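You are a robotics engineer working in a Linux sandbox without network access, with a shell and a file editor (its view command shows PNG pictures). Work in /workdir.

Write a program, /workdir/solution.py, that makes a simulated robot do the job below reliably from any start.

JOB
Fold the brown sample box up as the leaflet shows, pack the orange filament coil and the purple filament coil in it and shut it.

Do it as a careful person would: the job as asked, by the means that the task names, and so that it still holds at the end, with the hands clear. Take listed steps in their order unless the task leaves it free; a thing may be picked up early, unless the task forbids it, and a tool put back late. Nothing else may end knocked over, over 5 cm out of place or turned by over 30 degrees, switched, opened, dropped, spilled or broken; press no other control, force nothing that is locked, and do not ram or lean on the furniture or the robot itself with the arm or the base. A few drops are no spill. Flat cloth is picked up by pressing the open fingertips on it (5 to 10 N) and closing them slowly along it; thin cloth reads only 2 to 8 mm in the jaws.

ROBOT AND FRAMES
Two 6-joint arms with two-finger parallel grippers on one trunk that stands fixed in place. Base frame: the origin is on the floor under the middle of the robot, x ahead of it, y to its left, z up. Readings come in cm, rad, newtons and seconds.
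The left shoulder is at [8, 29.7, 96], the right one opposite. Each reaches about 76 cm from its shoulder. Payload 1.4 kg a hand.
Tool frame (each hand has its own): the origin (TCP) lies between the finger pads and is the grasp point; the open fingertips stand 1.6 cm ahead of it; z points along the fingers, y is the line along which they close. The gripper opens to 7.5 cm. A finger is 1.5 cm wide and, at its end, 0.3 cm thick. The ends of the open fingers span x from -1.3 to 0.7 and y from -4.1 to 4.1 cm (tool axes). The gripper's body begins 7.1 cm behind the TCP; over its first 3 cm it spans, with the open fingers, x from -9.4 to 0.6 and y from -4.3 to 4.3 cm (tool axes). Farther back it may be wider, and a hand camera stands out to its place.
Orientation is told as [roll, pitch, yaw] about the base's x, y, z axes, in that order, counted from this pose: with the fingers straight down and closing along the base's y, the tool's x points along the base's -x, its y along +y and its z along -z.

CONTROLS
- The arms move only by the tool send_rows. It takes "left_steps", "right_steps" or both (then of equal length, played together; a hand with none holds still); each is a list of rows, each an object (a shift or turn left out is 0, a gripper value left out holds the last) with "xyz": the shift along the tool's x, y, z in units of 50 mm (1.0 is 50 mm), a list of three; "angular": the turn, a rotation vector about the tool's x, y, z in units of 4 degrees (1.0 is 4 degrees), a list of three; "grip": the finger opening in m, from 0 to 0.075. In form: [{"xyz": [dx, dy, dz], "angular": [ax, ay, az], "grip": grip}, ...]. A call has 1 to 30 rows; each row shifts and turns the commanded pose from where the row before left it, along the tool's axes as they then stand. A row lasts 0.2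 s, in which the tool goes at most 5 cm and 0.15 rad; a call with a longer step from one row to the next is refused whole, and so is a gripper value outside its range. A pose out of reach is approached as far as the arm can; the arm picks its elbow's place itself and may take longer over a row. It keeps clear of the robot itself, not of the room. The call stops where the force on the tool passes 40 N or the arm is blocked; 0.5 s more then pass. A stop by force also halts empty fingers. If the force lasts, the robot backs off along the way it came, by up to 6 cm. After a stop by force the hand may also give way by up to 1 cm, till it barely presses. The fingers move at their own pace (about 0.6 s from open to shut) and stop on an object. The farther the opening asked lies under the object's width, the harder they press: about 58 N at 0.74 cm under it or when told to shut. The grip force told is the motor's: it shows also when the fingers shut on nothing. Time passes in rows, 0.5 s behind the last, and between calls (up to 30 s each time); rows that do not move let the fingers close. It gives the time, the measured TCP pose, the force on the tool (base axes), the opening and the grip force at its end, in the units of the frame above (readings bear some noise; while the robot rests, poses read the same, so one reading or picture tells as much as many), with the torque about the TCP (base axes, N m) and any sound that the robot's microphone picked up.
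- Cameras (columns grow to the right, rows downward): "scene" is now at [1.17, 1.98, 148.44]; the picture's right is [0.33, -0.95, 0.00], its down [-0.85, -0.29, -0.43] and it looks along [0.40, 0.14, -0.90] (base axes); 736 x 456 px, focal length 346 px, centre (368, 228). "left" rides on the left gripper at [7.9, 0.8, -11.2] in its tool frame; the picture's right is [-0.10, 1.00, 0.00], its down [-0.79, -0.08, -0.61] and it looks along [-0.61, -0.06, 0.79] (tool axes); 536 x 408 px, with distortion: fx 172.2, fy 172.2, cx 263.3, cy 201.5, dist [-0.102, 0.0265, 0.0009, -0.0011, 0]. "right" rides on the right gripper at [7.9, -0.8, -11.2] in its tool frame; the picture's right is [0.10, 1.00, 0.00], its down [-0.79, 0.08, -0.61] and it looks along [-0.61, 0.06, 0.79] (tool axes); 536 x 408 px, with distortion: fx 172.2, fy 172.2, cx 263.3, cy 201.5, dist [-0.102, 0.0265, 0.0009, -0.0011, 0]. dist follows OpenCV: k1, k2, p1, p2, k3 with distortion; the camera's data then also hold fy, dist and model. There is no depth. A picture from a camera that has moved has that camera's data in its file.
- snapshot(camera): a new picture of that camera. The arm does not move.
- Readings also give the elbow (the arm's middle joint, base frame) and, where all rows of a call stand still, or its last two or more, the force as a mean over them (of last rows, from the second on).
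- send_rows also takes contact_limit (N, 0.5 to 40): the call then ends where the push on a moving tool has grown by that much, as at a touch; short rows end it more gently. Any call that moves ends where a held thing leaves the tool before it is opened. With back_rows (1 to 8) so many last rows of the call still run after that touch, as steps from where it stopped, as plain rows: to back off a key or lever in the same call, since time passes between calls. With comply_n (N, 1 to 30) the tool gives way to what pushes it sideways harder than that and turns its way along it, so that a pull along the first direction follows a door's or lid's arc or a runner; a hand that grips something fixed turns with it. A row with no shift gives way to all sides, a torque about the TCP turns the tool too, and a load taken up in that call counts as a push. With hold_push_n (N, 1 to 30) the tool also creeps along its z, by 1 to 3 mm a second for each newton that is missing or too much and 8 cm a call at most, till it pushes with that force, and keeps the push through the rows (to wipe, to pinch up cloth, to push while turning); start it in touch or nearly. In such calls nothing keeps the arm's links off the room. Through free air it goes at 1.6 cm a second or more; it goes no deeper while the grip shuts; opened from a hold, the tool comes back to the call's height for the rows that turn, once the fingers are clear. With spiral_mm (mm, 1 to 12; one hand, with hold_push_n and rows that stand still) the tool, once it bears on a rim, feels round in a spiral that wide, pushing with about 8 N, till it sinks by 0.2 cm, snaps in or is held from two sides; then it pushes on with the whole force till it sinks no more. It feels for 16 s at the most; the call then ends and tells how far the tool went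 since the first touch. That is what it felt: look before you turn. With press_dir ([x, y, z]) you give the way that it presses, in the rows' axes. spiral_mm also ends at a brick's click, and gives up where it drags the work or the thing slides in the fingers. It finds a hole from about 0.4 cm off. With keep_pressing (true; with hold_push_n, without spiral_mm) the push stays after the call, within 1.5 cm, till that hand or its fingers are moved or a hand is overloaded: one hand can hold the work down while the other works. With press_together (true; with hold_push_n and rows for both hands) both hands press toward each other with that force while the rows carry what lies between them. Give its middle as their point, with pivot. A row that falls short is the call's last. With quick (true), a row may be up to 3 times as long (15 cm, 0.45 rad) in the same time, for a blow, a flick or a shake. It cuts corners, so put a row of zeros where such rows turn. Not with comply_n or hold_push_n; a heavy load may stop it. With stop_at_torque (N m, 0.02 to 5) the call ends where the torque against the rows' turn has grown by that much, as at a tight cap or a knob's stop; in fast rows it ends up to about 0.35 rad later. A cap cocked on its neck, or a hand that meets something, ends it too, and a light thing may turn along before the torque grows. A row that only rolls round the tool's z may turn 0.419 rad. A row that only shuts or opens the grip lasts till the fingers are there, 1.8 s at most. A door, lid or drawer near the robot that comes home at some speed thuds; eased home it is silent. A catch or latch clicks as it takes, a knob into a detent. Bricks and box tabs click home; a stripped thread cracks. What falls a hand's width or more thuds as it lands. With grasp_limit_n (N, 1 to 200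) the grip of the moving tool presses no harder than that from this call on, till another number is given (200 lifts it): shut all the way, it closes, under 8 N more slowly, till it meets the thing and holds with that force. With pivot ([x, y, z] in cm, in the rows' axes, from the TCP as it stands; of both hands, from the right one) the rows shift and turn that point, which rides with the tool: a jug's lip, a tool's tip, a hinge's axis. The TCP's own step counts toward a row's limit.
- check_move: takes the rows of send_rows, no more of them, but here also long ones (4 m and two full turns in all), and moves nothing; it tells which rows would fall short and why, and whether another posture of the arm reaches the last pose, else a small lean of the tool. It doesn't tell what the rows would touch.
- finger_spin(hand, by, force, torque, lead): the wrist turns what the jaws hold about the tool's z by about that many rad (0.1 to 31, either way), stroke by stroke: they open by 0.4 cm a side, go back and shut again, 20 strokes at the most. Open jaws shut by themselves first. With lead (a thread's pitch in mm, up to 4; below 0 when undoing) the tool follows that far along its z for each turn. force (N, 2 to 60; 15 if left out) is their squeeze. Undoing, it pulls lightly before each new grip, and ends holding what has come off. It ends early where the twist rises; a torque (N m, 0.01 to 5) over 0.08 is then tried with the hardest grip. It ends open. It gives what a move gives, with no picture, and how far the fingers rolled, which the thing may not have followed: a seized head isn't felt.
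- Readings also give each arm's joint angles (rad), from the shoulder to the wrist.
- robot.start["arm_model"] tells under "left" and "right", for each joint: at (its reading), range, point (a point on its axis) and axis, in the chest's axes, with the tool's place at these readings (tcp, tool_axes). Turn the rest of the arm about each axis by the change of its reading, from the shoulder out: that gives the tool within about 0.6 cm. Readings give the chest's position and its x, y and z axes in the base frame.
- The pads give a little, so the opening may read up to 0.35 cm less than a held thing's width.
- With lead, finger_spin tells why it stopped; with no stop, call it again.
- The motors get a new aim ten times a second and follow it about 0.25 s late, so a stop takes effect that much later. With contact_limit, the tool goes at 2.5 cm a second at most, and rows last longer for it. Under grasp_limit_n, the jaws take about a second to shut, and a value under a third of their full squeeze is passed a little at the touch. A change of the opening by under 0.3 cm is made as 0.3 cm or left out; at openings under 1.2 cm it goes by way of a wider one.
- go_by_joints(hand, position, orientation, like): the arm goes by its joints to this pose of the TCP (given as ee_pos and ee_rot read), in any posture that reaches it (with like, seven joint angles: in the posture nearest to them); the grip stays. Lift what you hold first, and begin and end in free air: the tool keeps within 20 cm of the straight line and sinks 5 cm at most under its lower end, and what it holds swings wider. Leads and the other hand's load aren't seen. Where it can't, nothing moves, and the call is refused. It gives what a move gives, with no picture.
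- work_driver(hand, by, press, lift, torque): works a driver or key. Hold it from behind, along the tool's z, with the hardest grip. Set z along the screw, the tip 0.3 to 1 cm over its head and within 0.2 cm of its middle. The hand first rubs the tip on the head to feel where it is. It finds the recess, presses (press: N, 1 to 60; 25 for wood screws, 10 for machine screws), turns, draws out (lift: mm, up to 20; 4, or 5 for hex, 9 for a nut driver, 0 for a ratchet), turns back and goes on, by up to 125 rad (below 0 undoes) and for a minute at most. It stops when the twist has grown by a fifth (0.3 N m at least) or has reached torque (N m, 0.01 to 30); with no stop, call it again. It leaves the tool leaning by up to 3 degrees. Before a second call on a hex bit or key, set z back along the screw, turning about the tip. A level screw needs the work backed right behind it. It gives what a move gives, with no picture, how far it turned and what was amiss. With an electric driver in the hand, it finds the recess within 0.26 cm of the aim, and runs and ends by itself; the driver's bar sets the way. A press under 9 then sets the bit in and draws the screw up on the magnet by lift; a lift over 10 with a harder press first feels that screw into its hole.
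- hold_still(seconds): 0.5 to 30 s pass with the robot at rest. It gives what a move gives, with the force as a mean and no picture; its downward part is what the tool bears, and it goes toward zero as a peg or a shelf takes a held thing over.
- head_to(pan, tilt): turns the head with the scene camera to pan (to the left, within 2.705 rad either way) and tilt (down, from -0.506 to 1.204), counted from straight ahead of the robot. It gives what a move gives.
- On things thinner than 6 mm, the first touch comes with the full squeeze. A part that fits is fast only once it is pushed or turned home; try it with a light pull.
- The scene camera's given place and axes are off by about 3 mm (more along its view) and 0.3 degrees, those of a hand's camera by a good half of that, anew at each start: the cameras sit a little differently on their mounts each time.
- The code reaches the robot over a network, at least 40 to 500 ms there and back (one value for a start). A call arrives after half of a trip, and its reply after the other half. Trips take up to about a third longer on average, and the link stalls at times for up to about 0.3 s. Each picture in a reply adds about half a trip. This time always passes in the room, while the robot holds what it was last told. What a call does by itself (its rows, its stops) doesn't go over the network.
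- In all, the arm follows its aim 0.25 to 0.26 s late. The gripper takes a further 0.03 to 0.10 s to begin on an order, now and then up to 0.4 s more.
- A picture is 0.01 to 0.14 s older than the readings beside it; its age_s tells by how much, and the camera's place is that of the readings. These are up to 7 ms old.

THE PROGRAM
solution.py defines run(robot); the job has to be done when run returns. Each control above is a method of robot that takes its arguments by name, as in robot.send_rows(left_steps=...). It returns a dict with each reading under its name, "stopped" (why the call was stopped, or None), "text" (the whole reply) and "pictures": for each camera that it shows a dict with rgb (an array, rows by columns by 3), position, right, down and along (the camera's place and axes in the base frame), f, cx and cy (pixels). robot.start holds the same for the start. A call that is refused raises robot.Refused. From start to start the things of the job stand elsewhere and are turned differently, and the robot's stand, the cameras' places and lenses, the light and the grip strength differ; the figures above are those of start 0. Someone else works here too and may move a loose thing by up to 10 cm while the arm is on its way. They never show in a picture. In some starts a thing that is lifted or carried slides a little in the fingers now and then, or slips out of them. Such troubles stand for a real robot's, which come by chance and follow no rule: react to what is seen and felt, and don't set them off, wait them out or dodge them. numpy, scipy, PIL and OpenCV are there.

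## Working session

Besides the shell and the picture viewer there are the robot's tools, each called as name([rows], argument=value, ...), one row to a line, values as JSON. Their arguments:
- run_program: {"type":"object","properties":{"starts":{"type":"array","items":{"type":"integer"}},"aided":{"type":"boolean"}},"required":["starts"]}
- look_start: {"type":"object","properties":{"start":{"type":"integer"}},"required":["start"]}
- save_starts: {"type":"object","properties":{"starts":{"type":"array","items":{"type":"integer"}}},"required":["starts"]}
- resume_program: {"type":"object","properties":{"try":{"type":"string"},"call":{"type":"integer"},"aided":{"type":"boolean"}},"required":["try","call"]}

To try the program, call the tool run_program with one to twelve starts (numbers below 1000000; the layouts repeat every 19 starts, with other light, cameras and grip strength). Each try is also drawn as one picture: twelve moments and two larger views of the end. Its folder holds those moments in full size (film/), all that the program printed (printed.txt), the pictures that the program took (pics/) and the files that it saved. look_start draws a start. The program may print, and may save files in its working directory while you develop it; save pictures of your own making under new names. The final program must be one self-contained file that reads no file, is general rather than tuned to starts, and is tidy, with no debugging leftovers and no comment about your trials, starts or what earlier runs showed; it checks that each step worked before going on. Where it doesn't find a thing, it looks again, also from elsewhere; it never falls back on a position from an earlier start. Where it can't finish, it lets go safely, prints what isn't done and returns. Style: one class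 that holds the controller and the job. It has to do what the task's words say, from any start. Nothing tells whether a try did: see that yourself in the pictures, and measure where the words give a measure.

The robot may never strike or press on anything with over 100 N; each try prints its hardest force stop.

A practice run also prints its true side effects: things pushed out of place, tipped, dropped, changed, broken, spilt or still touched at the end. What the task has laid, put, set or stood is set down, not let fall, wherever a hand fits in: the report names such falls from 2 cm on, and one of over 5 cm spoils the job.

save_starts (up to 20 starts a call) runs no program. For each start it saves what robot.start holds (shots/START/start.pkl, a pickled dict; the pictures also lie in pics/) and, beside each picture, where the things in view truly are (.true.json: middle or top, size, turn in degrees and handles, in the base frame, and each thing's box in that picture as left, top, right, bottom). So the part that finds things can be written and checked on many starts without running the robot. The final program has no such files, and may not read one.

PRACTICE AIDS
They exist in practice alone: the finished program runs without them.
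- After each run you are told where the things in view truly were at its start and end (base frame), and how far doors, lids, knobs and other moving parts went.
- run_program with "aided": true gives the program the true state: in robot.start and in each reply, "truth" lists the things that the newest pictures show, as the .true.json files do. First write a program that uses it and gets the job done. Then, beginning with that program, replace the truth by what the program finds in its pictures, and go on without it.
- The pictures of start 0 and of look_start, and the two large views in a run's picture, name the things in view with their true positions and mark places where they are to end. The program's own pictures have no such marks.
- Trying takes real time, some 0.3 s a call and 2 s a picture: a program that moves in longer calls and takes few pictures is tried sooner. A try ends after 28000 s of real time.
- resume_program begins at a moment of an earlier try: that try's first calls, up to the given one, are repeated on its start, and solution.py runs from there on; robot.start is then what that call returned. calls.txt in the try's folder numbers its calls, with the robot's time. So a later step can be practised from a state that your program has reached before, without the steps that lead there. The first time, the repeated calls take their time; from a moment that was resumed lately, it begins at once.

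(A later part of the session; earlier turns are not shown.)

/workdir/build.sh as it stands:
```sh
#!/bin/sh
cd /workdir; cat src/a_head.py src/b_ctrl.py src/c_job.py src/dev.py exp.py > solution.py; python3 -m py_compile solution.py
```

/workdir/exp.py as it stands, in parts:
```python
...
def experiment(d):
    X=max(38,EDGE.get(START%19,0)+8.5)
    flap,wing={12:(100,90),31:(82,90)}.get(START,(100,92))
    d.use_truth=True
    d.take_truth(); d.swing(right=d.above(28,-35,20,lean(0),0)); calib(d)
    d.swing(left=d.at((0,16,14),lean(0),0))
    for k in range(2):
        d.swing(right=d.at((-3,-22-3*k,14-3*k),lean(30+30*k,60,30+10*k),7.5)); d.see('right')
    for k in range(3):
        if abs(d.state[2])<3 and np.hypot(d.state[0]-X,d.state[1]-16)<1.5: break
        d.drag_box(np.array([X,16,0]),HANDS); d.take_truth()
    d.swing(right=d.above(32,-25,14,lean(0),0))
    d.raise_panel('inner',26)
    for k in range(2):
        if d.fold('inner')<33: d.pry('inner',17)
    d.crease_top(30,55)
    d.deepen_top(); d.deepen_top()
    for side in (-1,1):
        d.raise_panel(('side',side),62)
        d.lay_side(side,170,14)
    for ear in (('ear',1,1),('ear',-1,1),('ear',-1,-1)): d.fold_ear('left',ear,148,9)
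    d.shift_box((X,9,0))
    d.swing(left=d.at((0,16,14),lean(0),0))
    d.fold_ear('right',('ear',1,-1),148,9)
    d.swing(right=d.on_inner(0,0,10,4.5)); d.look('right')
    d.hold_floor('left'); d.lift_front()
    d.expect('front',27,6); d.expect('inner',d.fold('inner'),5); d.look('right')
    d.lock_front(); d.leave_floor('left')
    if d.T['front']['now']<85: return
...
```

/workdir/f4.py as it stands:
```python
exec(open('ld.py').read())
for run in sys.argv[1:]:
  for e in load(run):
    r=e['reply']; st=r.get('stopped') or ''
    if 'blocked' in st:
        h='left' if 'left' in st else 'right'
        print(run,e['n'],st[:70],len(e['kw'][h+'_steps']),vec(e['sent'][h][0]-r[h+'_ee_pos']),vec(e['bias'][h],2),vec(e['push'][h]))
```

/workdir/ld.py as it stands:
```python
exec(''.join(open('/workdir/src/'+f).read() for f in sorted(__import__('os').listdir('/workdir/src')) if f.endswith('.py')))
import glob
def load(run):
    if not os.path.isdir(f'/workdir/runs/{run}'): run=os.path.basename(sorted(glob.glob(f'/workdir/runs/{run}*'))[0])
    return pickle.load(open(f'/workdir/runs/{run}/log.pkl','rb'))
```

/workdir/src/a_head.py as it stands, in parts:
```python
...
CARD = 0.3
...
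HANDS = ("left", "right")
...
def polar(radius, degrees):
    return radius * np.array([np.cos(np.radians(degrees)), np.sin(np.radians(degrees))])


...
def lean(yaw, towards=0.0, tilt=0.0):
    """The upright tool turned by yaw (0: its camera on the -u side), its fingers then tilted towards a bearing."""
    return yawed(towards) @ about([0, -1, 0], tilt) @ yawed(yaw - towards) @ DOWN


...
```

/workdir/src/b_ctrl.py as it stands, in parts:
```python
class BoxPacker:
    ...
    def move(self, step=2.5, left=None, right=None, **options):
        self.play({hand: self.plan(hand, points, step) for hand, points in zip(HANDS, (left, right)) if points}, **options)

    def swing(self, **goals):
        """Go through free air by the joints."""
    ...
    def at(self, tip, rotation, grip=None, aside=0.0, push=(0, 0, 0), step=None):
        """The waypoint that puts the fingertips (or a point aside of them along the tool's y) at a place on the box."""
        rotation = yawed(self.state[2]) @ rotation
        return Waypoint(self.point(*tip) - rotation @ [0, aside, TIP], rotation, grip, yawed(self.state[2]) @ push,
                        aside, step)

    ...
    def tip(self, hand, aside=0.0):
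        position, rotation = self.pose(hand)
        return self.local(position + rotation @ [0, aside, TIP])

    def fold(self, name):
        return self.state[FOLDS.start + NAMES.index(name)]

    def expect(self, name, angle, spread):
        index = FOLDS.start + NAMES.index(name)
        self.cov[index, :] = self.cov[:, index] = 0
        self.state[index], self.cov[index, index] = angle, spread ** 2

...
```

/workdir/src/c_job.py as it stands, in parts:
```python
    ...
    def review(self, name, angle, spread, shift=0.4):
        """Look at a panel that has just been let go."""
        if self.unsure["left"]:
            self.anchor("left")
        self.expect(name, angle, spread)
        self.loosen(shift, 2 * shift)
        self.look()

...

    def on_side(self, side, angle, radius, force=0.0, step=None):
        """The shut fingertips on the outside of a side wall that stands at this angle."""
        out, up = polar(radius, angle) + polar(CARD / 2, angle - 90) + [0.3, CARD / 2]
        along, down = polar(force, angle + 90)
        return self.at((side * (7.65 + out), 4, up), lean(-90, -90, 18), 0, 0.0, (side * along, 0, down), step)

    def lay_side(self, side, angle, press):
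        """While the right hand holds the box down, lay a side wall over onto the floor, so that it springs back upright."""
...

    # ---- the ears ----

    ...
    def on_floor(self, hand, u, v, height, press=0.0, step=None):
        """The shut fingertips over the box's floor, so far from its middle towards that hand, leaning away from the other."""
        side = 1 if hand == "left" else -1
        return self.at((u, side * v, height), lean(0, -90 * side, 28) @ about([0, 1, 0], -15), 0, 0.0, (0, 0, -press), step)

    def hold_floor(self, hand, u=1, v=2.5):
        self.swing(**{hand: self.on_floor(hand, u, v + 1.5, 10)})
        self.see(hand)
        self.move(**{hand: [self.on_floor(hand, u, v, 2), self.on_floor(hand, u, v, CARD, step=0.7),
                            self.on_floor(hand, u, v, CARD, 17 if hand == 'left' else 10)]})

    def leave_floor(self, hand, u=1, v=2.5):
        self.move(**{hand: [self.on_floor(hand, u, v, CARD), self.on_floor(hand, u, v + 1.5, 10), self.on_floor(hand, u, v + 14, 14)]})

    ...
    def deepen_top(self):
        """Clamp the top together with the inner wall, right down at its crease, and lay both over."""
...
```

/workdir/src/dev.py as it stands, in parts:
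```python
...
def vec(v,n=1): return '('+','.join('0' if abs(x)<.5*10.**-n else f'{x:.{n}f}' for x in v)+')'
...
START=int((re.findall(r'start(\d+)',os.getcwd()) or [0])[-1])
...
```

run_program(starts=[31,16,13], aided=true)

```text
start 31: the program ran to its end; ended at 189 s after 78 calls; force stops 1, the hardest at 40 N; side effects: sample box is still touched; picture: runs/042_start31/film.png
truly, at the start (base frame, cm): brown sample box middle [36.4, 14.1, 74.2], turned -5.0 degrees; orange filament coil middle [32.3, -21.4, 74.8], turned 78.0 degrees; brown sample box inside top [36.4, 14.3, 74.3], turned -5.0 degrees; purple filament coil middle [61.8, -16.3, 74.8], turned -154.0 degrees; brown sample box left side middle [25.9, 15.0, 74.2], turned to -0.0 degrees (shut 90.0, open 0.0); brown sample box left front ear middle [25.0, 4.3, 74.2], turned to 0.0 degrees (shut 90.0, open 0.0); brown sample box front wall middle [35.5, 3.1, 74.2], turned to 0.0 degrees (shut 90.0, open 0.0); brown sample box left back ear middle [26.8, 25.7, 74.2], turned to -0.0 degrees (shut 90.0, open 0.0); brown sample box back wall middle [37.3, 25.2, 74.2], turned to -0.1 degrees (shut 90.0, open 0.0); brown sample box wall top middle [35.2, -0.1, 74.2], turned to -0.0 degrees (shut 90.0, open 0.0); brown sample box right side middle [46.9, 13.3, 74.2], turned to -0.0 degrees (shut 90.0, open 0.0); brown sample box inner wall middle [35.0, -3.3, 74.2], turned to -0.0 degrees (shut 90.0, open 0.0); brown sample box right front ear middle [46.0, 2.5, 74.2], turned to 0.0 degrees (shut 90.0, open 0.0); brown sample box right back ear middle [47.8, 24.0, 74.2], turned to -0.0 degrees (shut 90.0, open 0.0); brown sample box lid middle [38.2, 35.7, 74.2], turned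 to 0.0 degrees (shut 90.0, open 0.0); brown sample box left lid wing middle [28.8, 36.8, 74.2], turned to -0.0 degrees (shut 90.0, open 0.0)
truly, at the end (base frame, cm): brown sample box middle [38.0, 17.8, 74.1], turned -2.0 degrees; orange filament coil middle [32.3, -21.4, 74.8], turned 78.0 degrees; brown sample box inside top [38.0, 17.9, 74.3], turned -2.0 degrees; purple filament coil middle [61.8, -16.3, 74.8], turned -154.0 degrees; brown sample box front wall middle [37.6, 6.7, 74.2], turned to 0.1 degrees (shut 90.0, open 0.0); brown sample box right side middle [48.6, 17.4, 74.2], turned to 0.7 degrees (shut 90.0, open 0.0); brown sample box inner wall middle [37.5, 4.2, 77.5], turned to 46.2 degrees (shut 90.0, open 0.0); brown sample box wall top middle [37.5, 3.6, 74.5], turned to 58.6 degrees (shut 90.0, open 0.0); brown sample box right front ear middle [48.1, 6.6, 74.2], turned to 0.3 degrees (shut 90.0, open 0.0); brown sample box left side middle [28.8, 18.1, 76.6], turned to 58.1 degrees (shut 90.0, open 0.0); brown sample box left back ear middle [29.2, 28.9, 76.6], turned to 0.1 degrees (shut 90.0, open 0.0); brown sample box left front ear middle [28.2, 7.4, 76.5], turned to -4.7 degrees (shut 90.0, open 0.0); brown sample box back wall middle [38.4, 28.8, 74.1], turned to 0.0 degrees (shut 90.0, open 0.0); brown sample box right back ear middle [49.0, 28.1, 74.2], turned to 0.2 degrees (shut 90.0, open 0.0); brown sample box left lid wing middle [29.4, 40.1, 74.2], turned to 0.2 degrees (shut 90.0, open 0.0); brown sample box lid middle [38.8, 39.4, 74.2], turned to -0.0 degrees (shut 90.0, open 0.0)
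truly, parts that move: brown sample box left side turns from 90 (shut) to 0 (open) degrees: -0 at the start, -0 to 110.5 on the way, 58.1 at the end; brown sample box left front ear turns from 90 (shut) to 0 (open) degrees: 0 at the start, -16.5 to 0.5 on the way, -4.7 at the end; brown sample box front wall turns from 90 (shut) to 0 (open) degrees: 0 at the start, -0.2 to 0.8 on the way, 0.1 at the end; brown sample box left back ear turns from 90 (shut) to 0 (open) degrees: -0 at the start, -0 to 0.1 on the way, 0.1 at the end; brown sample box back wall turns from 90 (shut) to 0 (open) degrees: -0.1 at the start, -0.1 to 0.2 on the way, 0 at the end; brown sample box wall top turns from 90 (shut) to 0 (open) degrees: -0 at the start, -0.5 to 110.7 on the way, 58.6 at the end; brown sample box right side turns from 90 (shut) to 0 (open) degrees: -0 at the start, -0 to 0.8 on the way, 0.7 at the end; brown sample box inner wall turns from 90 (shut) to 0 (open) degrees: -0 at the start, -0 to 94.1 on the way, 46.2 at the end
EXCEPTION

start 16: the program ran to its end; ended at 205 s after 92 calls; force stops 2, the hardest at 40 N; side effects: sample box is still touched; picture: runs/042_start16/film.png
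truly, at the start (base frame, cm): brown sample box middle [38.9, 18.0, 74.1], turned 15.0 degrees; orange filament coil middle [33.9, -20.4, 74.8], turned -92.0 degrees; brown sample box inside top [38.9, 18.2, 74.3], turned 15.0 degrees; purple filament coil middle [50.0, -16.6, 74.8], turned 62.0 degrees; brown sample box left side middle [28.7, 15.3, 74.1], turned to -0.0 degrees (shut 90.0, open 0.0); brown sample box left front ear middle [31.5, 4.9, 74.1], turned to -0.0 degrees (shut 90.0, open 0.0); brown sample box left back ear middle [26.0, 25.7, 74.1], turned to 0.0 degrees (shut 90.0, open 0.0); brown sample box front wall middle [41.7, 7.3, 74.1], turned to -0.0 degrees (shut 90.0, open 0.0); brown sample box back wall middle [36.1, 28.7, 74.1], turned to -0.0 degrees (shut 90.0, open 0.0); brown sample box wall top middle [42.6, 4.2, 74.1], turned to -0.0 degrees (shut 90.0, open 0.0); brown sample box inner wall middle [43.4, 1.1, 74.1], turned to -0.0 degrees (shut 90.0, open 0.0); brown sample box right side middle [49.1, 20.7, 74.1], turned to -0.0 degrees (shut 90.0, open 0.0); brown sample box right front ear middle [51.9, 10.3, 74.1], turned to -0.0 degrees (shut 90.0, open 0.0); brown sample box right back ear middle [46.4, 31.1, 74.1], turned to 0.0 degrees (shut 90.0, open 0.0); brown sample box left lid wing middle [24.2, 36.9, 74.1], turned to 0.0 degrees (shut 90.0, open 0.0); brown sample box lid middle [33.4, 38.9, 74.1], turned to -0.0 degrees (shut 90.0, open 0.0)
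truly, at the end (base frame, cm): brown sample box middle [37.9, 18.8, 74.1], turned 2.0 degrees; orange filament coil middle [33.9, -20.4, 74.8], turned -92.0 degrees; brown sample box inside top [37.9, 18.9, 74.3], turned 2.0 degrees; purple filament coil middle [50.0, -16.6, 74.8], turned 62.0 degrees; brown sample box front wall middle [38.3, 7.7, 74.2], turned to 0.2 degrees (shut 90.0, open 0.0); brown sample box right side middle [48.5, 19.1, 74.2], turned to 0.3 degrees (shut 90.0, open 0.0); brown sample box right front ear middle [48.8, 8.3, 74.2], turned to 0.3 degrees (shut 90.0, open 0.0); brown sample box inner wall middle [38.3, 5.1, 77.5], turned to 54.0 degrees (shut 90.0, open 0.0); brown sample box wall top middle [38.3, 4.6, 74.4], turned to 50.2 degrees (shut 90.0, open 0.0); brown sample box left side middle [28.9, 18.5, 76.7], turned to 61.7 degrees (shut 90.0, open 0.0); brown sample box left back ear middle [28.6, 29.2, 76.7], turned to 0.5 degrees (shut 90.0, open 0.0); brown sample box left front ear middle [29.0, 7.7, 76.6], turned to -5.2 degrees (shut 90.0, open 0.0); brown sample box back wall middle [37.6, 29.8, 74.1], turned to 0.0 degrees (shut 90.0, open 0.0); brown sample box right back ear middle [48.1, 29.8, 74.2], turned to 0.3 degrees (shut 90.0, open 0.0); brown sample box left lid wing middle [27.8, 40.4, 74.2], turned to 0.2 degrees (shut 90.0, open 0.0); brown sample box lid middle [37.3, 40.4, 74.1], turned to -0.0 degrees (shut 90.0, open 0.0)
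truly, parts that move: brown sample box left side turns from 90 (shut) to 0 (open) degrees: -0 at the start, -0 to 111.8 on the way, 61.7 at the end; brown sample box left front ear turns from 90 (shut) to 0 (open) degrees: -0 at the start, -16.8 to 0.5 on the way, -5.2 at the end; brown sample box left back ear turns from 90 (shut) to 0 (open) degrees: 0 at the start, 0 to 0.5 on the way, 0.5 at the end; brown sample box front wall turns from 90 (shut) to 0 (open) degrees: -0 at the start, -0.9 to 0.7 on the way, 0.2 at the end; brown sample box back wall turns from 90 (shut) to 0 (open) degrees: -0 at the start, -0 to 0.2 on the way, 0 at the end; brown sample box wall top turns from 90 (shut) to 0 (open) degrees: -0 at the start, -0.4 to 96.3 on the way, 50.2 at the end; brown sample box inner wall turns from 90 (shut) to 0 (open) degrees: -0 at the start, -0 to 102.6 on the way, 54 at the end; brown sample box right side turns from 90 (shut) to 0 (open) degrees: -0 at the start, -0 to 0.4 on the way, 0.3 at the end
EXCEPTION

start 13: the program ran to its end; ended at 205 s after 87 calls; force stops 0; side effects: sample box is still touched; picture: runs/042_start13/film.png
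truly, at the start (base frame, cm): brown sample box middle [51.3, 15.1, 74.1], turned 33.0 degrees; orange filament coil middle [48.6, -16.8, 74.8], turned -157.0 degrees; brown sample box inside top [51.2, 15.3, 74.3], turned 33.0 degrees; purple filament coil middle [65.6, -14.6, 74.8], turned -63.0 degrees; brown sample box left back ear middle [36.6, 18.4, 74.1], turned to 0.0 degrees (shut 90.0, open 0.0); brown sample box left lid wing middle [31.5, 28.4, 74.1], turned to 0.0 degrees (shut 90.0, open 0.0); brown sample box back wall middle [45.3, 24.4, 74.1], turned to -0.0 degrees (shut 90.0, open 0.0); brown sample box left side middle [42.4, 9.4, 74.1], turned to -0.0 degrees (shut 90.0, open 0.0); brown sample box lid middle [39.6, 33.3, 74.1], turned to -0.0 degrees (shut 90.0, open 0.0); brown sample box lid flap middle [34.1, 41.7, 74.1], turned to 0.0 degrees (shut 90.0, open 0.0); brown sample box right back ear middle [54.3, 29.9, 74.1], turned to 0.0 degrees (shut 90.0, open 0.0); brown sample box right lid wing middle [47.3, 38.7, 74.1], turned to 0.0 degrees (shut 90.0, open 0.0); brown sample box left front ear middle [48.3, 0.4, 74.1], turned to -0.0 degrees (shut 90.0, open 0.0); brown sample box right side middle [60.2, 20.9, 74.1], turned to -0.0 degrees (shut 90.0, open 0.0); brown sample box front wall middle [57.3, 5.8, 74.1], turned to -0.0 degrees (shut 90.0, open 0.0); brown sample box wall top middle [59.1, 3.1, 74.1], turned to -0.0 degrees (shut 90.0, open 0.0)
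truly, at the end (base frame, cm): brown sample box middle [42.6, 19.1, 74.1], turned 0.0 degrees; brown sample box inside top [42.6, 19.3, 74.3], turned 0.0 degrees; purple filament coil middle [65.6, -14.6, 74.8], turned -63.0 degrees; brown sample box front wall middle [42.6, 8.0, 74.2], turned to 0.1 degrees (shut 90.0, open 0.0); brown sample box inner wall middle [42.6, 5.0, 77.6], turned to 35.3 degrees (shut 90.0, open 0.0); brown sample box wall top middle [42.6, 4.9, 74.5], turned to 59.5 degrees (shut 90.0, open 0.0); brown sample box right side middle [53.2, 19.0, 74.2], turned to 0.3 degrees (shut 90.0, open 0.0); brown sample box right front ear middle [53.2, 8.3, 74.2], turned to 0.4 degrees (shut 90.0, open 0.0); brown sample box left side middle [33.8, 19.1, 76.8], turned to 65.9 degrees (shut 90.0, open 0.0); brown sample box left back ear middle [33.9, 29.9, 76.8], turned to 0.4 degrees (shut 90.0, open 0.0); brown sample box left front ear middle [33.8, 8.3, 76.8], turned to 0.8 degrees (shut 90.0, open 0.0); brown sample box back wall middle [42.7, 30.2, 74.2], turned to 0.2 degrees (shut 90.0, open 0.0); brown sample box right back ear middle [53.2, 29.8, 74.2], turned to 0.4 degrees (shut 90.0, open 0.0); brown sample box left lid wing middle [33.3, 41.1, 74.2], turned to 0.1 degrees (shut 90.0, open 0.0); brown sample box lid middle [42.7, 40.7, 74.2], turned to -0.2 degrees (shut 90.0, open 0.0); brown sample box right lid wing middle [52.2, 41.0, 74.2], turned to 0.2 degrees (shut 90.0, open 0.0)
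truly, parts that move: brown sample box left back ear turns from 90 (shut) to 0 (open) degrees: 0 at the start, 0 to 0.4 on the way, 0.4 at the end; brown sample box left lid wing turns from 90 (shut) to 0 (open) degrees: 0 at the start, 0 to 0.2 on the way, 0.1 at the end; brown sample box back wall turns from 90 (shut) to 0 (open) degrees: -0 at the start, -0.1 to 0.2 on the way, 0.2 at the end; brown sample box left side turns from 90 (shut) to 0 (open) degrees: -0 at the start, -0 to 118.9 on the way, 65.9 at the end; brown sample box lid turns from 90 (shut) to 0 (open) degrees: -0 at the start, -0.2 to 0.1 on the way, -0.2 at the end; brown sample box lid flap turns from 90 (shut) to 0 (open) degrees: 0 at the start, 0 to 0 on the way, -0 at the end; brown sample box right back ear turns from 90 (shut) to 0 (open) degrees: 0 at the start, 0 to 0.4 on the way, 0.4 at the end; brown sample box right lid wing turns from 90 (shut) to 0 (open) degrees: 0 at the start, 0 to 0.2 on the way, 0.2 at the end
EXCEPTION
```

```bash
cd /workdir && python3 f4.py 042_start31 042_start16 042_start13; grep -h "TEXT.*force\|TEXT.*40 N" runs/042_start{31,16}/trace.txt | cut -c1-150;  python3 tr.py 042_start13 12 30 ts | grep box | sed -E 's/.*box/box/' | tr '\n' ' '; echo; python3 tr.py 042_start16 20 66 s | grep -v "see\|^roll" | sed -E 's/ box\(.*//' | cut -c1-100 | grep "top=\|inner=\|TEXT"; python3 tr.py 042_start13 84 88 | head -4; grep -A0 -h "rows 1\?[0-9]" runs/042_start13/calls.txt | tail -2 | cut -c1-200; tail -2 runs/042_start13/calls.txt | cut -c1-300
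```

```text
042_start31 78 stopped in row 11 (right hand): the arm was blocked (hand on something 11 (-4.9,-6.9,-7.7) (0,0.07,0.04,0.15,0.07,-0.03) (0,0,-10.0)
042_start16 92 stopped in row 11 (right hand): the arm was blocked (hand on something 11 (-5.3,-7.1,-8.7) (0,0.07,0.04,0.16,0.06,-0.03) (0,0,-10.0)
042_start13 87 stopped in row 11 (right hand): the arm was blocked (hand on something 11 (-5.1,-6.4,-8.3) (0,0.07,0.04,0.15,0.07,-0.03) (0,0,-10.0)
   TEXT stopped in row 9 (left hand): the force on the tool passed its limit at 40 N (the readings are from after the stop); CMD=MEAS
   TEXT stopped in row 5 (left hand): the force on the tool passed its limit at 40 N (the readings are from after the stop); CMD=MEAS
   TEXT stopped in row 5 (left hand): the force on the tool passed its limit at 40 N (the readings are from after the stop); CMD=MEAS
box(44.6,15.2,5.3) box(43.6,15.7,1.0) 
#32 L(-2.0,-14.2,0.3) d(0.1,0,-0.1) F(0,-5,17) g5.1 top=4 inner=43
#33 L(-2.0,-13.6,5.5) d(-0.1,-0.4,0) F(-5,5,-1) g7.5 top=0 inner=16
#36 L(-2.0,-14.2,0.3) d(0,0.1,-0.2) F(1,-4,16) g4.9 inner=62
#37 L(-2.0,-13.6,5.5) d(-0.2,-0.4,0) F(-6,6,0) g7.5 inner=28
#41 L(-2.0,-14.2,0.3) d(0.2,0.8,-0.3) F(0,-2,19) g4.1 top=12 inner=80
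#42 L(-2.0,-13.6,5.5) d(0,-0.3,0.1) F(-6,7,0) g7.5 top=0 inner=38
#44 L(-2.0,-13.8,0.3) d(0.5,-1.3,0) F(-2,-1,15) g2.8 inner=62
#45 L(-2.0,-13.9,0.5) d(-0.1,0.7,-0.3) F(-1,3,27) g0.2 top=41 inner=102
#47 L(-2.0,-15.5,8.0) d(-0.2,0.1,-0.4) F(0,1,-2) g5.0 top=19 inner=58
#49 L(-2.0,-14.2,0.3) d(0.1,1.2,-0.1) F(-1,1,18) g0.3 top=14 inner=76
#50 L(-2.0,-13.9,0.5) d(-0.3,1.2,-0.1) F(0,7,26) g0.2 top=53 inner=96
#52 L(-2.0,-14.5,8.0) d(0,0.2,-0.3) F(0,0,-2) g5.0 top=26 inner=58
#54 L(-2.0,-14.2,0.3) d(0.5,0.2,0) F(1,-1,18) g0.4 top=38
#55 L(-2.0,-13.9,0.5) d(0.1,0.6,-0.2) F(-1,2,23) g0.4 top=96
#57 L(-2.0,-14.5,8.0) d(-0.1,-0.1,-0.5) F(0,1,-1) g5.0 top=52 inner=54
TEXT stopped in row 5 (left hand): the force on the tool passed its limit at 40 N (the readings are 
#85 R(2.7,-5.8,9.8) d(-0.2,0.3,0.3) F(-8,-6,0) g0.0
#86 see r 0.86 err(0.0,0.0,0.0)
TEXT stopped in row 11 (right hand): the arm was blocked (hand on something outside); CMD=MEAS
#87 R(3.0,-4.2,0.4) d(0,0,0) F(-1,-2,3) g0.0
86 201.5 s snapshot
87 205.1 s send_rows
```

```bash
cd /workdir && cat > f3.py <<'EOF'
exec(open('ld.py').read())
A=[];B=[]
for d in sorted(glob.glob('runs/0[2-4]*')):
    if d[5:8] in('035','037','036','038'): continue
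    try: log=pickle.load(open(d+'/log.pkl','rb'))
    except Exception: continue
    prev=None
    for e in log:
        r=e['reply']
        if e['call']=='send_rows' and 'sent' in e:
          for h in HANDS:
            if h+'_steps' not in e['kw']: continue
            st=r['stopped'] or ''
            if not np.any(e['push'][h]) or (st and not('blocked' in st and h in st)): continue
            off=e['sent'][h][0]-r[h+'_ee_pos']; dist=np.linalg.norm(off)
            if dist<9: continue
            rows=e['kw'][h+'_steps']; last=[np.linalg.norm(x['xyz'])*5 for x in rows[-3:]]
            (B if st else A).append((dist,np.linalg.norm(r[h+'_contact_force']),d[5:],e['n'],h[0],vec(off),'last',vec(last),'t %.1f/%.1f'%(r['clock']-prev,.2*len(rows)+.5)))
        prev=r.get('clock',prev)
print(len(A),len(B))
print('ok, lowest force');[print('%.1f F%.0f'%r[:2],*r[2:]) for r in sorted(A,key=lambda r:r[1])[:7]]
print('ok, largest');[print('%.1f F%.0f'%r[:2],*r[2:]) for r in sorted(A,reverse=True)[:7]]
print('blocked');[print('%.1f F%.0f'%r[:2],*r[2:]) for r in sorted(B)[:11]]
EOF
python3 f3.py 2>&1 | tail -40
```

```text
430 27
ok, lowest force
12.2 F10 034_start50 87 l (-10.0,4.0,-5.9) last (1.7,1.1,1.0) t 1.5/1.7
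9.3 F11 042_start16 23 r (-4.1,-5.7,-6.1) last (3.9,2.4,2.3) t 3.3/2.3
9.2 F11 041_start13 106 l (-7.0,1.4,-5.9) last (0.5,0.2,0.4) t 5.8/5.1
12.3 F12 034_start31 97 l (-10.2,3.7,-5.7) last (1.7,1.2,1.1) t 1.7/1.7
9.2 F12 042_start16 24 r (-5.8,-4.8,-5.2) last (1.3,2.1,1.1) t 1.6/1.3
9.3 F12 042_start16 16 r (-4.4,-5.1,-6.4) last (3.7,2.3,2.3) t 3.5/2.3
9.7 F13 042_start16 17 r (-6.3,-5.1,-5.3) last (0.3,1.3,1.3) t 1.9/1.7
ok, largest
14.0 F25 025_start35 229 l (-12.5,-1.7,-6.0) last (1.5,1.4,2.5) t 5.5/4.9
13.6 F25 034_start12 62 l (-11.5,3.7,-6.3) last (1.5,1.3,1.3) t 1.9/1.7
13.5 F22 040_start13 76 l (-7.4,4.6,-10.3) last (0.8,1.6,0.6) t 4.3/4.1
13.4 F26 025_start35 215 l (-10.8,-1.4,-7.8) last (1.2,2.5,1.0) t 3.2/3.1
13.4 F24 034_start50 67 l (-11.3,3.9,-6.0) last (1.5,1.2,1.2) t 1.8/1.7
13.1 F22 034_start31 84 l (-11.2,3.5,-5.7) last (1.6,1.2,1.2) t 1.9/1.7
13.0 F25 027_start16 30 l (-6.3,7.6,-8.5) last (0.9,1.0,0.8) t 1.8/1.1
blocked
11.4 F5 042_start31 78 r (-4.9,-6.9,-7.7) last (2.3,3.0,2.9) t 3.7/2.7
11.7 F4 042_start13 87 r (-5.1,-6.4,-8.3) last (2.3,3.1,3.0) t 3.8/2.7
12.5 F4 042_start16 92 r (-5.3,-7.1,-8.7) last (2.4,3.2,3.1) t 3.8/2.7
13.1 F5 041_start13 129 r (-5.5,-8.1,-8.6) last (3.2,0.8,0) t 4.1/3.1
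13.1 F6 033_start31 82 l (-11.3,2.3,-6.3) last (1.4,1.4,1.3) t 6.3/5.1
13.1 F6 039_start31 82 l (-11.3,2.3,-6.3) last (1.4,1.4,1.3) t 6.3/5.1
13.2 F5 033_start50 86 l (-11.3,2.1,-6.5) last (1.4,1.4,1.3) t 6.1/5.1
13.4 F4 041_start31 69 r (-6.0,-8.0,-8.8) last (3.4,0.3,0) t 4.2/3.1
13.7 F4 041_start16 93 r (-5.9,-8.1,-9.4) last (3.3,0,0) t 4.3/3.1
13.9 F2 034_start31 43 l (-10.5,2.7,-8.8) last (1.1,1.0,1.5) t 5.8/5.1
14.1 F3 034_start31 48 l (-10.6,3.0,-8.8) last (1.1,1.0,1.7) t 6.1/5.1
```

```bash
cd /workdir && python3 - <<'EOF'
s=open('src/c_job.py').read()
s=s.replace('''self.on_floor(hand, u, v, CARD, step=0.7),
                            self.on_floor(hand, u, v, CARD, 17 if hand == 'left' else 10)]})''','''self.on_floor(hand, u, v, CARD, step=0.7),
                            self.on_floor(hand, u, v, CARD, 4)]})
        for press in (17, 12, 9) if hand == "left" else (10, 8, 6):
            with suppress(Halted):
                return self.move(**{hand: [self.on_floor(hand, u, v, CARD, press)]})''')
open('src/c_job.py','w').write(s)
s=open('exp.py').read()
s=s.replace("    d.deepen_top(); d.deepen_top()\n","    for k in range({31:2,13:1,16:0}[START]): d.deepen_top()\n")
open('exp.py','w').write(s)
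EOF
./build.sh; python3 tr.py 042_start16 66 86 s | grep -B2 -A2 "40 N" | cut -c1-130
```

```text
#70 L(-6.7,3.0,5.5) d(-0.1,0,-0.5) F(4,-3,-1) g7.5
#73 L(-6.3,3.0,0.3) d(0,-0.1,0.2) F(-1,-1,8) g7.5
TEXT stopped in row 5 (left hand): the force on the tool passed its limit at 40 N (the readings are from after the stop); CMD=MEAS
#74 L(-7.5,2.9,0.4) d(0,0,0) F(0,0,2) g6.7  box(38.4,18.8,1.6)
#75 L(-10.3,3.0,10.4) d(0,0.1,-0.2) F(-1,0,-3) g7.5
```

run_program(starts=[31,16,13], aided=true)

```text
start 31: the program ran to its end; ended at 309 s after 129 calls; force stops 0; side effects: none; picture: runs/043_start31/film.png
truly, at the start (base frame, cm): brown sample box middle [36.4, 14.1, 74.2], turned -5.0 degrees; orange filament coil middle [32.3, -21.4, 74.8], turned 78.0 degrees; brown sample box inside top [36.4, 14.3, 74.3], turned -5.0 degrees; purple filament coil middle [61.8, -16.3, 74.8], turned -154.0 degrees; brown sample box left side middle [25.9, 15.0, 74.2], turned to -0.0 degrees (shut 90.0, open 0.0); brown sample box left front ear middle [25.0, 4.3, 74.2], turned to 0.0 degrees (shut 90.0, open 0.0); brown sample box front wall middle [35.5, 3.1, 74.2], turned to 0.0 degrees (shut 90.0, open 0.0); brown sample box left back ear middle [26.8, 25.7, 74.2], turned to -0.0 degrees (shut 90.0, open 0.0); brown sample box back wall middle [37.3, 25.2, 74.2], turned to -0.1 degrees (shut 90.0, open 0.0); brown sample box wall top middle [35.2, -0.1, 74.2], turned to -0.0 degrees (shut 90.0, open 0.0); brown sample box right side middle [46.9, 13.3, 74.2], turned to -0.0 degrees (shut 90.0, open 0.0); brown sample box inner wall middle [35.0, -3.3, 74.2], turned to -0.0 degrees (shut 90.0, open 0.0); brown sample box right front ear middle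 [46.0, 2.5, 74.2], turned to 0.0 degrees (shut 90.0, open 0.0); brown sample box right back ear middle [47.8, 24.0, 74.2], turned to -0.0 degrees (shut 90.0, open 0.0); brown sample box lid middle [38.2, 35.7, 74.2], turned to 0.0 degrees (shut 90.0, open 0.0); brown sample box left lid wing middle [28.8, 36.8, 74.2], turned to -0.0 degrees (shut 90.0, open 0.0)
truly, at the end (base frame, cm): brown sample box middle [38.8, 17.1, 74.1], turned 1.0 degrees; orange filament coil middle [32.3, -21.4, 74.8], turned 78.0 degrees; brown sample box inside top [38.8, 17.2, 74.3], turned 1.0 degrees; purple filament coil middle [61.8, -16.3, 74.8], turned -154.0 degrees; brown sample box left front ear middle [29.5, 6.8, 77.0], turned to -37.7 degrees (shut 90.0, open 0.0); brown sample box left side middle [31.1, 16.9, 77.1], turned to 89.4 degrees (shut 90.0, open 0.0); brown sample box inner wall middle [39.0, 3.0, 77.5], turned to 50.6 degrees (shut 90.0, open 0.0); brown sample box front wall middle [39.0, 6.0, 74.1], turned to -0.0 degrees (shut 90.0, open 0.0); brown sample box wall top middle [39.0, 2.8, 74.4], turned to 46.0 degrees (shut 90.0, open 0.0); brown sample box left back ear middle [33.8, 25.5, 77.1], turned to 75.5 degrees (shut 90.0, open 0.0); brown sample box right front ear middle [47.5, 6.4, 76.9], turned to -1.0 degrees (shut 90.0, open 0.0); brown sample box right side middle [47.3, 17.2, 76.9], turned to 72.9 degrees (shut 90.0, open 0.0); brown sample box right back ear middle [44.4, 25.4, 77.8], turned to 81.3 degrees (shut 90.0, open 0.0); brown sample box back wall middle [38.6, 28.1, 74.1], turned to 0.0 degrees (shut 90.0, open 0.0); brown sample box left lid wing middle [29.0, 38.9, 74.2], turned to 0.2 degrees (shut 90.0, open 0.0); brown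 sample box lid middle [38.5, 38.7, 74.1], turned to -0.0 degrees (shut 90.0, open 0.0)
truly, parts that move: brown sample box left side turns from 90 (shut) to 0 (open) degrees: -0 at the start, -0 to 160.5 on the way, 89.4 at the end; brown sample box left front ear turns from 90 (shut) to 0 (open) degrees: 0 at the start, -75.8 to 0.4 on the way, -37.7 at the end; brown sample box front wall turns from 90 (shut) to 0 (open) degrees: 0 at the start, -0.3 to 0.6 on the way, -0 at the end; brown sample box left back ear turns from 90 (shut) to 0 (open) degrees: -0 at the start, -75.7 to 144.8 on the way, 75.5 at the end; brown sample box back wall turns from 90 (shut) to 0 (open) degrees: -0.1 at the start, -0.2 to 0.8 on the way, 0 at the end; brown sample box wall top turns from 90 (shut) to 0 (open) degrees: -0 at the start, -0.5 to 93.6 on the way, 46 at the end; brown sample box right side turns from 90 (shut) to 0 (open) degrees: -0 at the start, -0 to 135.7 on the way, 72.9 at the end; brown sample box inner wall turns from 90 (shut) to 0 (open) degrees: -0 at the start, -0 to 102.1 on the way, 50.6 at the end
EXCEPTION

start 16: the program ran to its end; ended at 305 s after 137 calls; force stops 0; side effects: none; picture: runs/043_start16/film.png
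truly, at the start (base frame, cm): brown sample box middle [38.9, 18.0, 74.1], turned 15.0 degrees; orange filament coil middle [33.9, -20.4, 74.8], turned -92.0 degrees; brown sample box inside top [38.9, 18.2, 74.3], turned 15.0 degrees; purple filament coil middle [50.0, -16.6, 74.8], turned 62.0 degrees; brown sample box left side middle [28.7, 15.3, 74.1], turned to -0.0 degrees (shut 90.0, open 0.0); brown sample box left front ear middle [31.5, 4.9, 74.1], turned to -0.0 degrees (shut 90.0, open 0.0); brown sample box left back ear middle [26.0, 25.7, 74.1], turned to 0.0 degrees (shut 90.0, open 0.0); brown sample box front wall middle [41.7, 7.3, 74.1], turned to -0.0 degrees (shut 90.0, open 0.0); brown sample box back wall middle [36.1, 28.7, 74.1], turned to -0.0 degrees (shut 90.0, open 0.0); brown sample box wall top middle [42.6, 4.2, 74.1], turned to -0.0 degrees (shut 90.0, open 0.0); brown sample box inner wall middle [43.4, 1.1, 74.1], turned to -0.0 degrees (shut 90.0, open 0.0); brown sample box right side middle [49.1, 20.7, 74.1], turned to -0.0 degrees (shut 90.0, open 0.0); brown sample box right front ear middle [51.9, 10.3, 74.1], turned to -0.0 degrees (shut 90.0, open 0.0); brown sample box right back ear middle [46.4, 31.1, 74.1], turned to 0.0 degrees (shut 90.0, open 0.0); brown sample box left lid wing middle [24.2, 36.9, 74.1], turned to 0.0 degrees (shut 90.0, open 0.0); brown sample box lid middle [33.4, 38.9, 74.1], turned to -0.0 degrees (shut 90.0, open 0.0)
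truly, at the end (base frame, cm): brown sample box middle [36.7, 16.3, 74.1], turned 6.0 degrees; orange filament coil middle [33.9, -20.4, 74.8], turned -92.0 degrees; brown sample box inside top [36.6, 16.5, 74.3], turned 6.0 degrees; purple filament coil middle [50.0, -16.6, 74.8], turned 62.0 degrees; brown sample box left side middle [28.3, 15.4, 77.0], turned to 75.1 degrees (shut 90.0, open 0.0); brown sample box left front ear middle [29.4, 4.7, 76.9], turned to -0.3 degrees (shut 90.0, open 0.0); brown sample box inner wall middle [38.3, 1.0, 77.1], turned to 57.6 degrees (shut 90.0, open 0.0); brown sample box front wall middle [37.8, 5.3, 74.2], turned to 0.0 degrees (shut 90.0, open 0.0); brown sample box left back ear middle [30.2, 23.9, 77.7], turned to 82.3 degrees (shut 90.0, open 0.0); brown sample box wall top middle [38.2, 2.1, 74.3], turned to 17.4 degrees (shut 90.0, open 0.0); brown sample box right side middle [45.1, 17.2, 76.9], turned to 73.2 degrees (shut 90.0, open 0.0); brown sample box right front ear middle [46.3, 6.5, 76.9], turned to -1.0 degrees (shut 90.0, open 0.0); brown sample box right back ear middle [41.4, 25.2, 77.8], turned to 79.8 degrees (shut 90.0, open 0.0); brown sample box back wall middle [35.5, 27.3, 74.2], turned to 0.0 degrees (shut 90.0, open 0.0); brown sample box left lid wing middle [24.9, 37.1, 74.2], turned to 0.2 degrees (shut 90.0, open 0.0); brown sample box lid middle [34.3, 37.8, 74.2], turned to -0.0 degrees (shut 90.0, open 0.0)
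truly, parts that move: brown sample box left side turns from 90 (shut) to 0 (open) degrees: -0 at the start, -0 to 137.8 on the way, 75.1 at the end; brown sample box left front ear turns from 90 (shut) to 0 (open) degrees: -0 at the start, -6.2 to 0.3 on the way, -0.3 at the end; brown sample box left back ear turns from 90 (shut) to 0 (open) degrees: 0 at the start, -6.1 to 146 on the way, 82.3 at the end; brown sample box front wall turns from 90 (shut) to 0 (open) degrees: -0 at the start, -0.3 to 0.8 on the way, 0 at the end; brown sample box back wall turns from 90 (shut) to 0 (open) degrees: -0 at the start, -0.2 to 0.5 on the way, 0 at the end; brown sample box wall top turns from 90 (shut) to 0 (open) degrees: -0 at the start, -0.4 to 39.9 on the way, 17.4 at the end; brown sample box inner wall turns from 90 (shut) to 0 (open) degrees: -0 at the start, -0 to 104.1 on the way, 57.6 at the end; brown sample box right side turns from 90 (shut) to 0 (open) degrees: -0 at the start, -0 to 135.8 on the way, 73.2 at the end
EXCEPTION

start 13: the program ran to its end; ended at 321 s after 142 calls; force stops 0; side effects: none; picture: runs/043_start13/film.png
truly, at the start (base frame, cm): brown sample box middle [51.3, 15.1, 74.1], turned 33.0 degrees; orange filament coil middle [48.6, -16.8, 74.8], turned -157.0 degrees; brown sample box inside top [51.2, 15.3, 74.3], turned 33.0 degrees; purple filament coil middle [65.6, -14.6, 74.8], turned -63.0 degrees; brown sample box left back ear middle [36.6, 18.4, 74.1], turned to 0.0 degrees (shut 90.0, open 0.0); brown sample box left lid wing middle [31.5, 28.4, 74.1], turned to 0.0 degrees (shut 90.0, open 0.0); brown sample box back wall middle [45.3, 24.4, 74.1], turned to -0.0 degrees (shut 90.0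, open 0.0); brown sample box left side middle [42.4, 9.4, 74.1], turned to -0.0 degrees (shut 90.0, open 0.0); brown sample box lid middle [39.6, 33.3, 74.1], turned to -0.0 degrees (shut 90.0, open 0.0); brown sample box lid flap middle [34.1, 41.7, 74.1], turned to 0.0 degrees (shut 90.0, open 0.0); brown sample box right back ear middle [54.3, 29.9, 74.1], turned to 0.0 degrees (shut 90.0, open 0.0); brown sample box right lid wing middle [47.3, 38.7, 74.1], turned to 0.0 degrees (shut 90.0, open 0.0); brown sample box left front ear middle [48.3, 0.4, 74.1], turned to -0.0 degrees (shut 90.0, open 0.0); brown sample box right side middle [60.2, 20.9, 74.1], turned to -0.0 degrees (shut 90.0, open 0.0); brown sample box front wall middle [57.3, 5.8, 74.1], turned to -0.0 degrees (shut 90.0, open 0.0); brown sample box wall top middle [59.1, 3.1, 74.1], turned to -0.0 degrees (shut 90.0, open 0.0)
truly, at the end (base frame, cm): brown sample box middle [40.8, 17.4, 74.2], turned 13.0 degrees; orange filament coil middle [48.6, -16.8, 74.8], turned -157.0 degrees; brown sample box inside top [40.8, 17.5, 74.3], turned 13.0 degrees; purple filament coil middle [65.6, -14.6, 74.8], turned -63.0 degrees; brown sample box left front ear middle [35.1, 4.9, 76.9], turned to -0.4 degrees (shut 90.0, open 0.0); brown sample box left side middle [32.6, 15.4, 77.0], turned to 73.9 degrees (shut 90.0, open 0.0); brown sample box inner wall middle [44.1, 3.7, 77.5], turned to 45.4 degrees (shut 90.0, open 0.0); brown sample box front wall middle [43.4, 6.6, 74.2], turned to -0.0 degrees (shut 90.0, open 0.0); brown sample box left back ear middle [33.5, 24.0, 77.7], turned to 83.6 degrees (shut 90.0, open 0.0); brown sample box wall top middle [44.1, 3.6, 74.4], turned to 50.4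 degrees (shut 90.0, open 0.0); brown sample box right side middle [49.1, 19.4, 76.9], turned to 73.3 degrees (shut 90.0, open 0.0); brown sample box right front ear middle [51.6, 8.9, 76.9], turned to -1.1 degrees (shut 90.0, open 0.0); brown sample box right back ear middle [44.5, 26.8, 77.8], turned to 80.8 degrees (shut 90.0, open 0.0); brown sample box back wall middle [38.3, 28.2, 74.2], turned to 0.0 degrees (shut 90.0, open 0.0); brown sample box left lid wing middle [26.6, 36.6, 74.2], turned to 0.1 degrees (shut 90.0, open 0.0); brown sample box lid middle [35.8, 38.4, 74.2], turned to -0.0 degrees (shut 90.0, open 0.0)
truly, parts that move: brown sample box left back ear turns from 90 (shut) to 0 (open) degrees: 0 at the start, -5.5 to 151.3 on the way, 83.6 at the end; brown sample box left lid wing turns from 90 (shut) to 0 (open) degrees: 0 at the start, 0 to 0.2 on the way, 0.1 at the end; brown sample box back wall turns from 90 (shut) to 0 (open) degrees: -0 at the start, -0.1 to 0.2 on the way, 0 at the end; brown sample box left side turns from 90 (shut) to 0 (open) degrees: -0 at the start, -0 to 137.6 on the way, 73.9 at the end; brown sample box lid turns from 90 (shut) to 0 (open) degrees: -0 at the start, -0.2 to -0 on the way, -0 at the end; brown sample box lid flap turns from 90 (shut) to 0 (open) degrees: 0 at the start, 0 to 0 on the way, -0 at the end; brown sample box right back ear turns from 90 (shut) to 0 (open) degrees: 0 at the start, -2.3 to 144.4 on the way, 80.8 at the end; brown sample box right lid wing turns from 90 (shut) to 0 (open) degrees: 0 at the start, 0 to 0.2 on the way, 0.2 at the end
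EXCEPTION
```

```bash
cd /workdir && for s in 31 13; do python3 tr.py 043_start$s 0 999 ts | grep -A5 "^#[0-9]* R(.*0.3) " | grep -v "g7.5\|see" | grep "S[nf]=\|R(.*0.3)\|TEXT" | cut -c1-110 | tail -11; grep -h "Halted:\|Error" runs/043_start$s/trace.txt | cut -c1-150;  grep -h "in experiment" -A1 runs/043_start$s/trace.txt | tail -1; done;  python3 tr.py 043_start31 126 999 t | head -5 | cut -c1-150
```

```text
#76 L(-5.9,4.0,3.3) d(-0.2,0.1,-0.1) F(-7,-2,3) g0.0 top=46 inner=51 Sn=124
#77 L(-4.7,4.0,2.2) d(-0.4,0.2,0.3) F(-10,-1,16) g0.0 Sn=143 EnF=-17 EnB=-16
#78 L(-4.2,4.0,1.0) d(-0.8,0.3,1.0) F(-5,-2,28) g0.0 Sn=151 EnF=-42 EnB=-41
#80 L(-9.3,4.0,10.1) d(0.1,-0.2,0.1) F(1,0,-3) g0.0 Sn=89 EnF=-38 EnB=-38
#105 R(-3.0,-4.0,0.3) d(0.2,0,0) F(0,1,6) g0.0
#106 R(-3.0,-4.0,0.3) d(0,-0.2,-0.3) F(0,1,11) g0.0
#107 L(8.1,4.0,4.1) d(0.3,0.1,0.2) F(7,2,-1) g0.0 Sf=89
#108 L(5.9,4.0,3.3) d(0.9,0,0.2) F(9,1,1) g0.0 Sf=105
#109 L(4.7,4.0,2.2) d(0.9,0.3,0.1) F(6,0,8) g0.0 Sf=136
#110 L(4.2,4.0,1.0) d(2.7,0.6,-0.5) F(7,-1,9) g0.0 Sf=114
#112 L(9.3,4.0,10.1) d(0,-0.1,-0.2) F(1,-1,-2) g0.0 Sf=73 box(38.5,17.8,0.7)
<run_path>.Halted: out of reach
    for ear in (('ear',1,1),('ear',-1,1),('ear',-1,-1)): d.fold_ear('left',ear,148,9)
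#86 L(-4.7,4.0,2.2) d(-1.0,0.2,-0.2) F(-11,-1,10) g0.0 Sn=138 EnF=-6 EnB=-6
#87 L(-4.2,4.0,1.0) d(-3.6,1.0,-1.4) F(-3,-2,7) g0.0 Sn=117 EnF=0 EnB=0
#89 L(-9.3,4.0,10.1) d(-0.1,0,0.2) F(0,1,-2) g0.0 Sn=74
#116 R(-3.0,-4.0,0.3) d(0,-0.2,0) F(-1,-1,5) g0.0
TEXT stopped in row 2 (right hand): the arm was blocked (hand on something outside); CMD=MEAS
#118 R(-3.0,-4.0,0.3) d(-0.2,-0.4,-0.3) F(-2,-1,10) g0.0
#119 L(8.1,4.0,4.1) d(-0.1,0.1,-0.2) F(8,1,0) g0.0 Sf=93
#120 L(5.9,4.0,3.3) d(1.0,-0.1,0) F(10,1,1) g0.0 Sf=107
#121 L(4.7,4.0,2.2) d(0.9,-0.1,-0.2) F(8,0,7) g0.0 Sf=136
#122 L(4.2,4.0,1.0) d(2.2,0.4,-0.4) F(7,0,11) g0.0 Sf=131
#124 L(9.3,4.0,10.1) d(-0.3,0,-0.5) F(-1,-1,-2) g0.0 Sf=74 box(41.8,17.2,1.3)
<run_path>.Halted: out of reach
    for ear in (('ear',1,1),('ear',-1,1),('ear',-1,-1)): d.fold_ear('left',ear,148,9)
#127 L(-4.3,8.2,9.1) d(-0.2,0,0) F(0,0,-2) g3.0 EnB=76
#128 see l 0.73 err(0.0,0.1,0.3)
TEXT left hand OOR: row 15 (row 15: the arm would meet the other arm; short by 1.4 cm and 0.122 rad)
#129 L(-7.1,-6.7,9.2) d(0,0,0) F(-4,5,0) g6.8
Traceback (most recent call last):
```

```bash
cd /workdir && python3 - <<'EOF'
s=open('src/c_job.py').read()
a=s.index('    def on_side'); b=s.index('    # ---- the ears')
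s=s[:a]+'''    def lay_side(self, side):
        """While the right hand holds the box down, lay a side wall over onto the floor, so that it springs back upright."""
        name = ("side", side)
        out = polar(5.8, self.fold(name))[0]

        def touching(out, up, inward=0.0, down=0.0, step=None):
            return self.at((side * (7.65 + out), 4, up), lean(-90, -90, 18), 0, 0.0, (-side * inward, 0, -down), step)

        self.swing(left=touching(out + 2, 10))
        self.hold_floor("right", -3 * side, 4)
        force, inside = 3.0, -3.7
        self.move(left=[touching(out + 2, 4), touching(out + 0.4, 4, step=0.8), touching(0.4, 4, 1.5, step=0.7),
                        touching(-1.5, 3.6, force, step=0.6), touching(inside, 3.1, force, 1, 0.5)])
        for _ in range(4):
            short = side * self.tip("left")[0] - 7.65 - inside
            if short < 0.4:
                break
            force += min(1.2 * short, 1.5)
            self.move(left=[touching(inside, 3.1, force, 1)])
        self.move(left=[touching(inside - 0.5, 2.2, 0.8 * force, 7, 0.3), touching(inside - 0.8, 1.2, 0.5 * force, 14, 0.3)])
        self.now = self.robot.hold_still(seconds=1.5)
        self.move(left=[touching(inside - 0.5, 2.2, step=1), touching(-2.5, 3.8), touching(1.5, 4.5), touching(1.5, 10)])
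        self.leave_floor("right", -3 * side, 4)
        for end in (-1, 1):
            self.expect(("ear", side, end), -30, 14)
        self.review(name, 88, 6, 0.5)

'''+s[b:]
s=s.replace("else (10, 8, 6)","else (8, 7, 6)").replace("self.on_floor(hand, u, v + 14, 14)]","self.on_floor(hand, u, v + 27, 14)]")
open('src/c_job.py','w').write(s)
s=open('exp.py').read()
s=s.replace("        d.lay_side(side,170,14)\n","        for k in range(3):\n            if d.fold(('side',side))<87: d.lay_side(side)\n")
s=s.replace("{31:2,13:1,16:0}","{31:2,13:1,16:1}")
open('exp.py','w').write(s)
EOF
./build.sh
```

```text
(no output)
```

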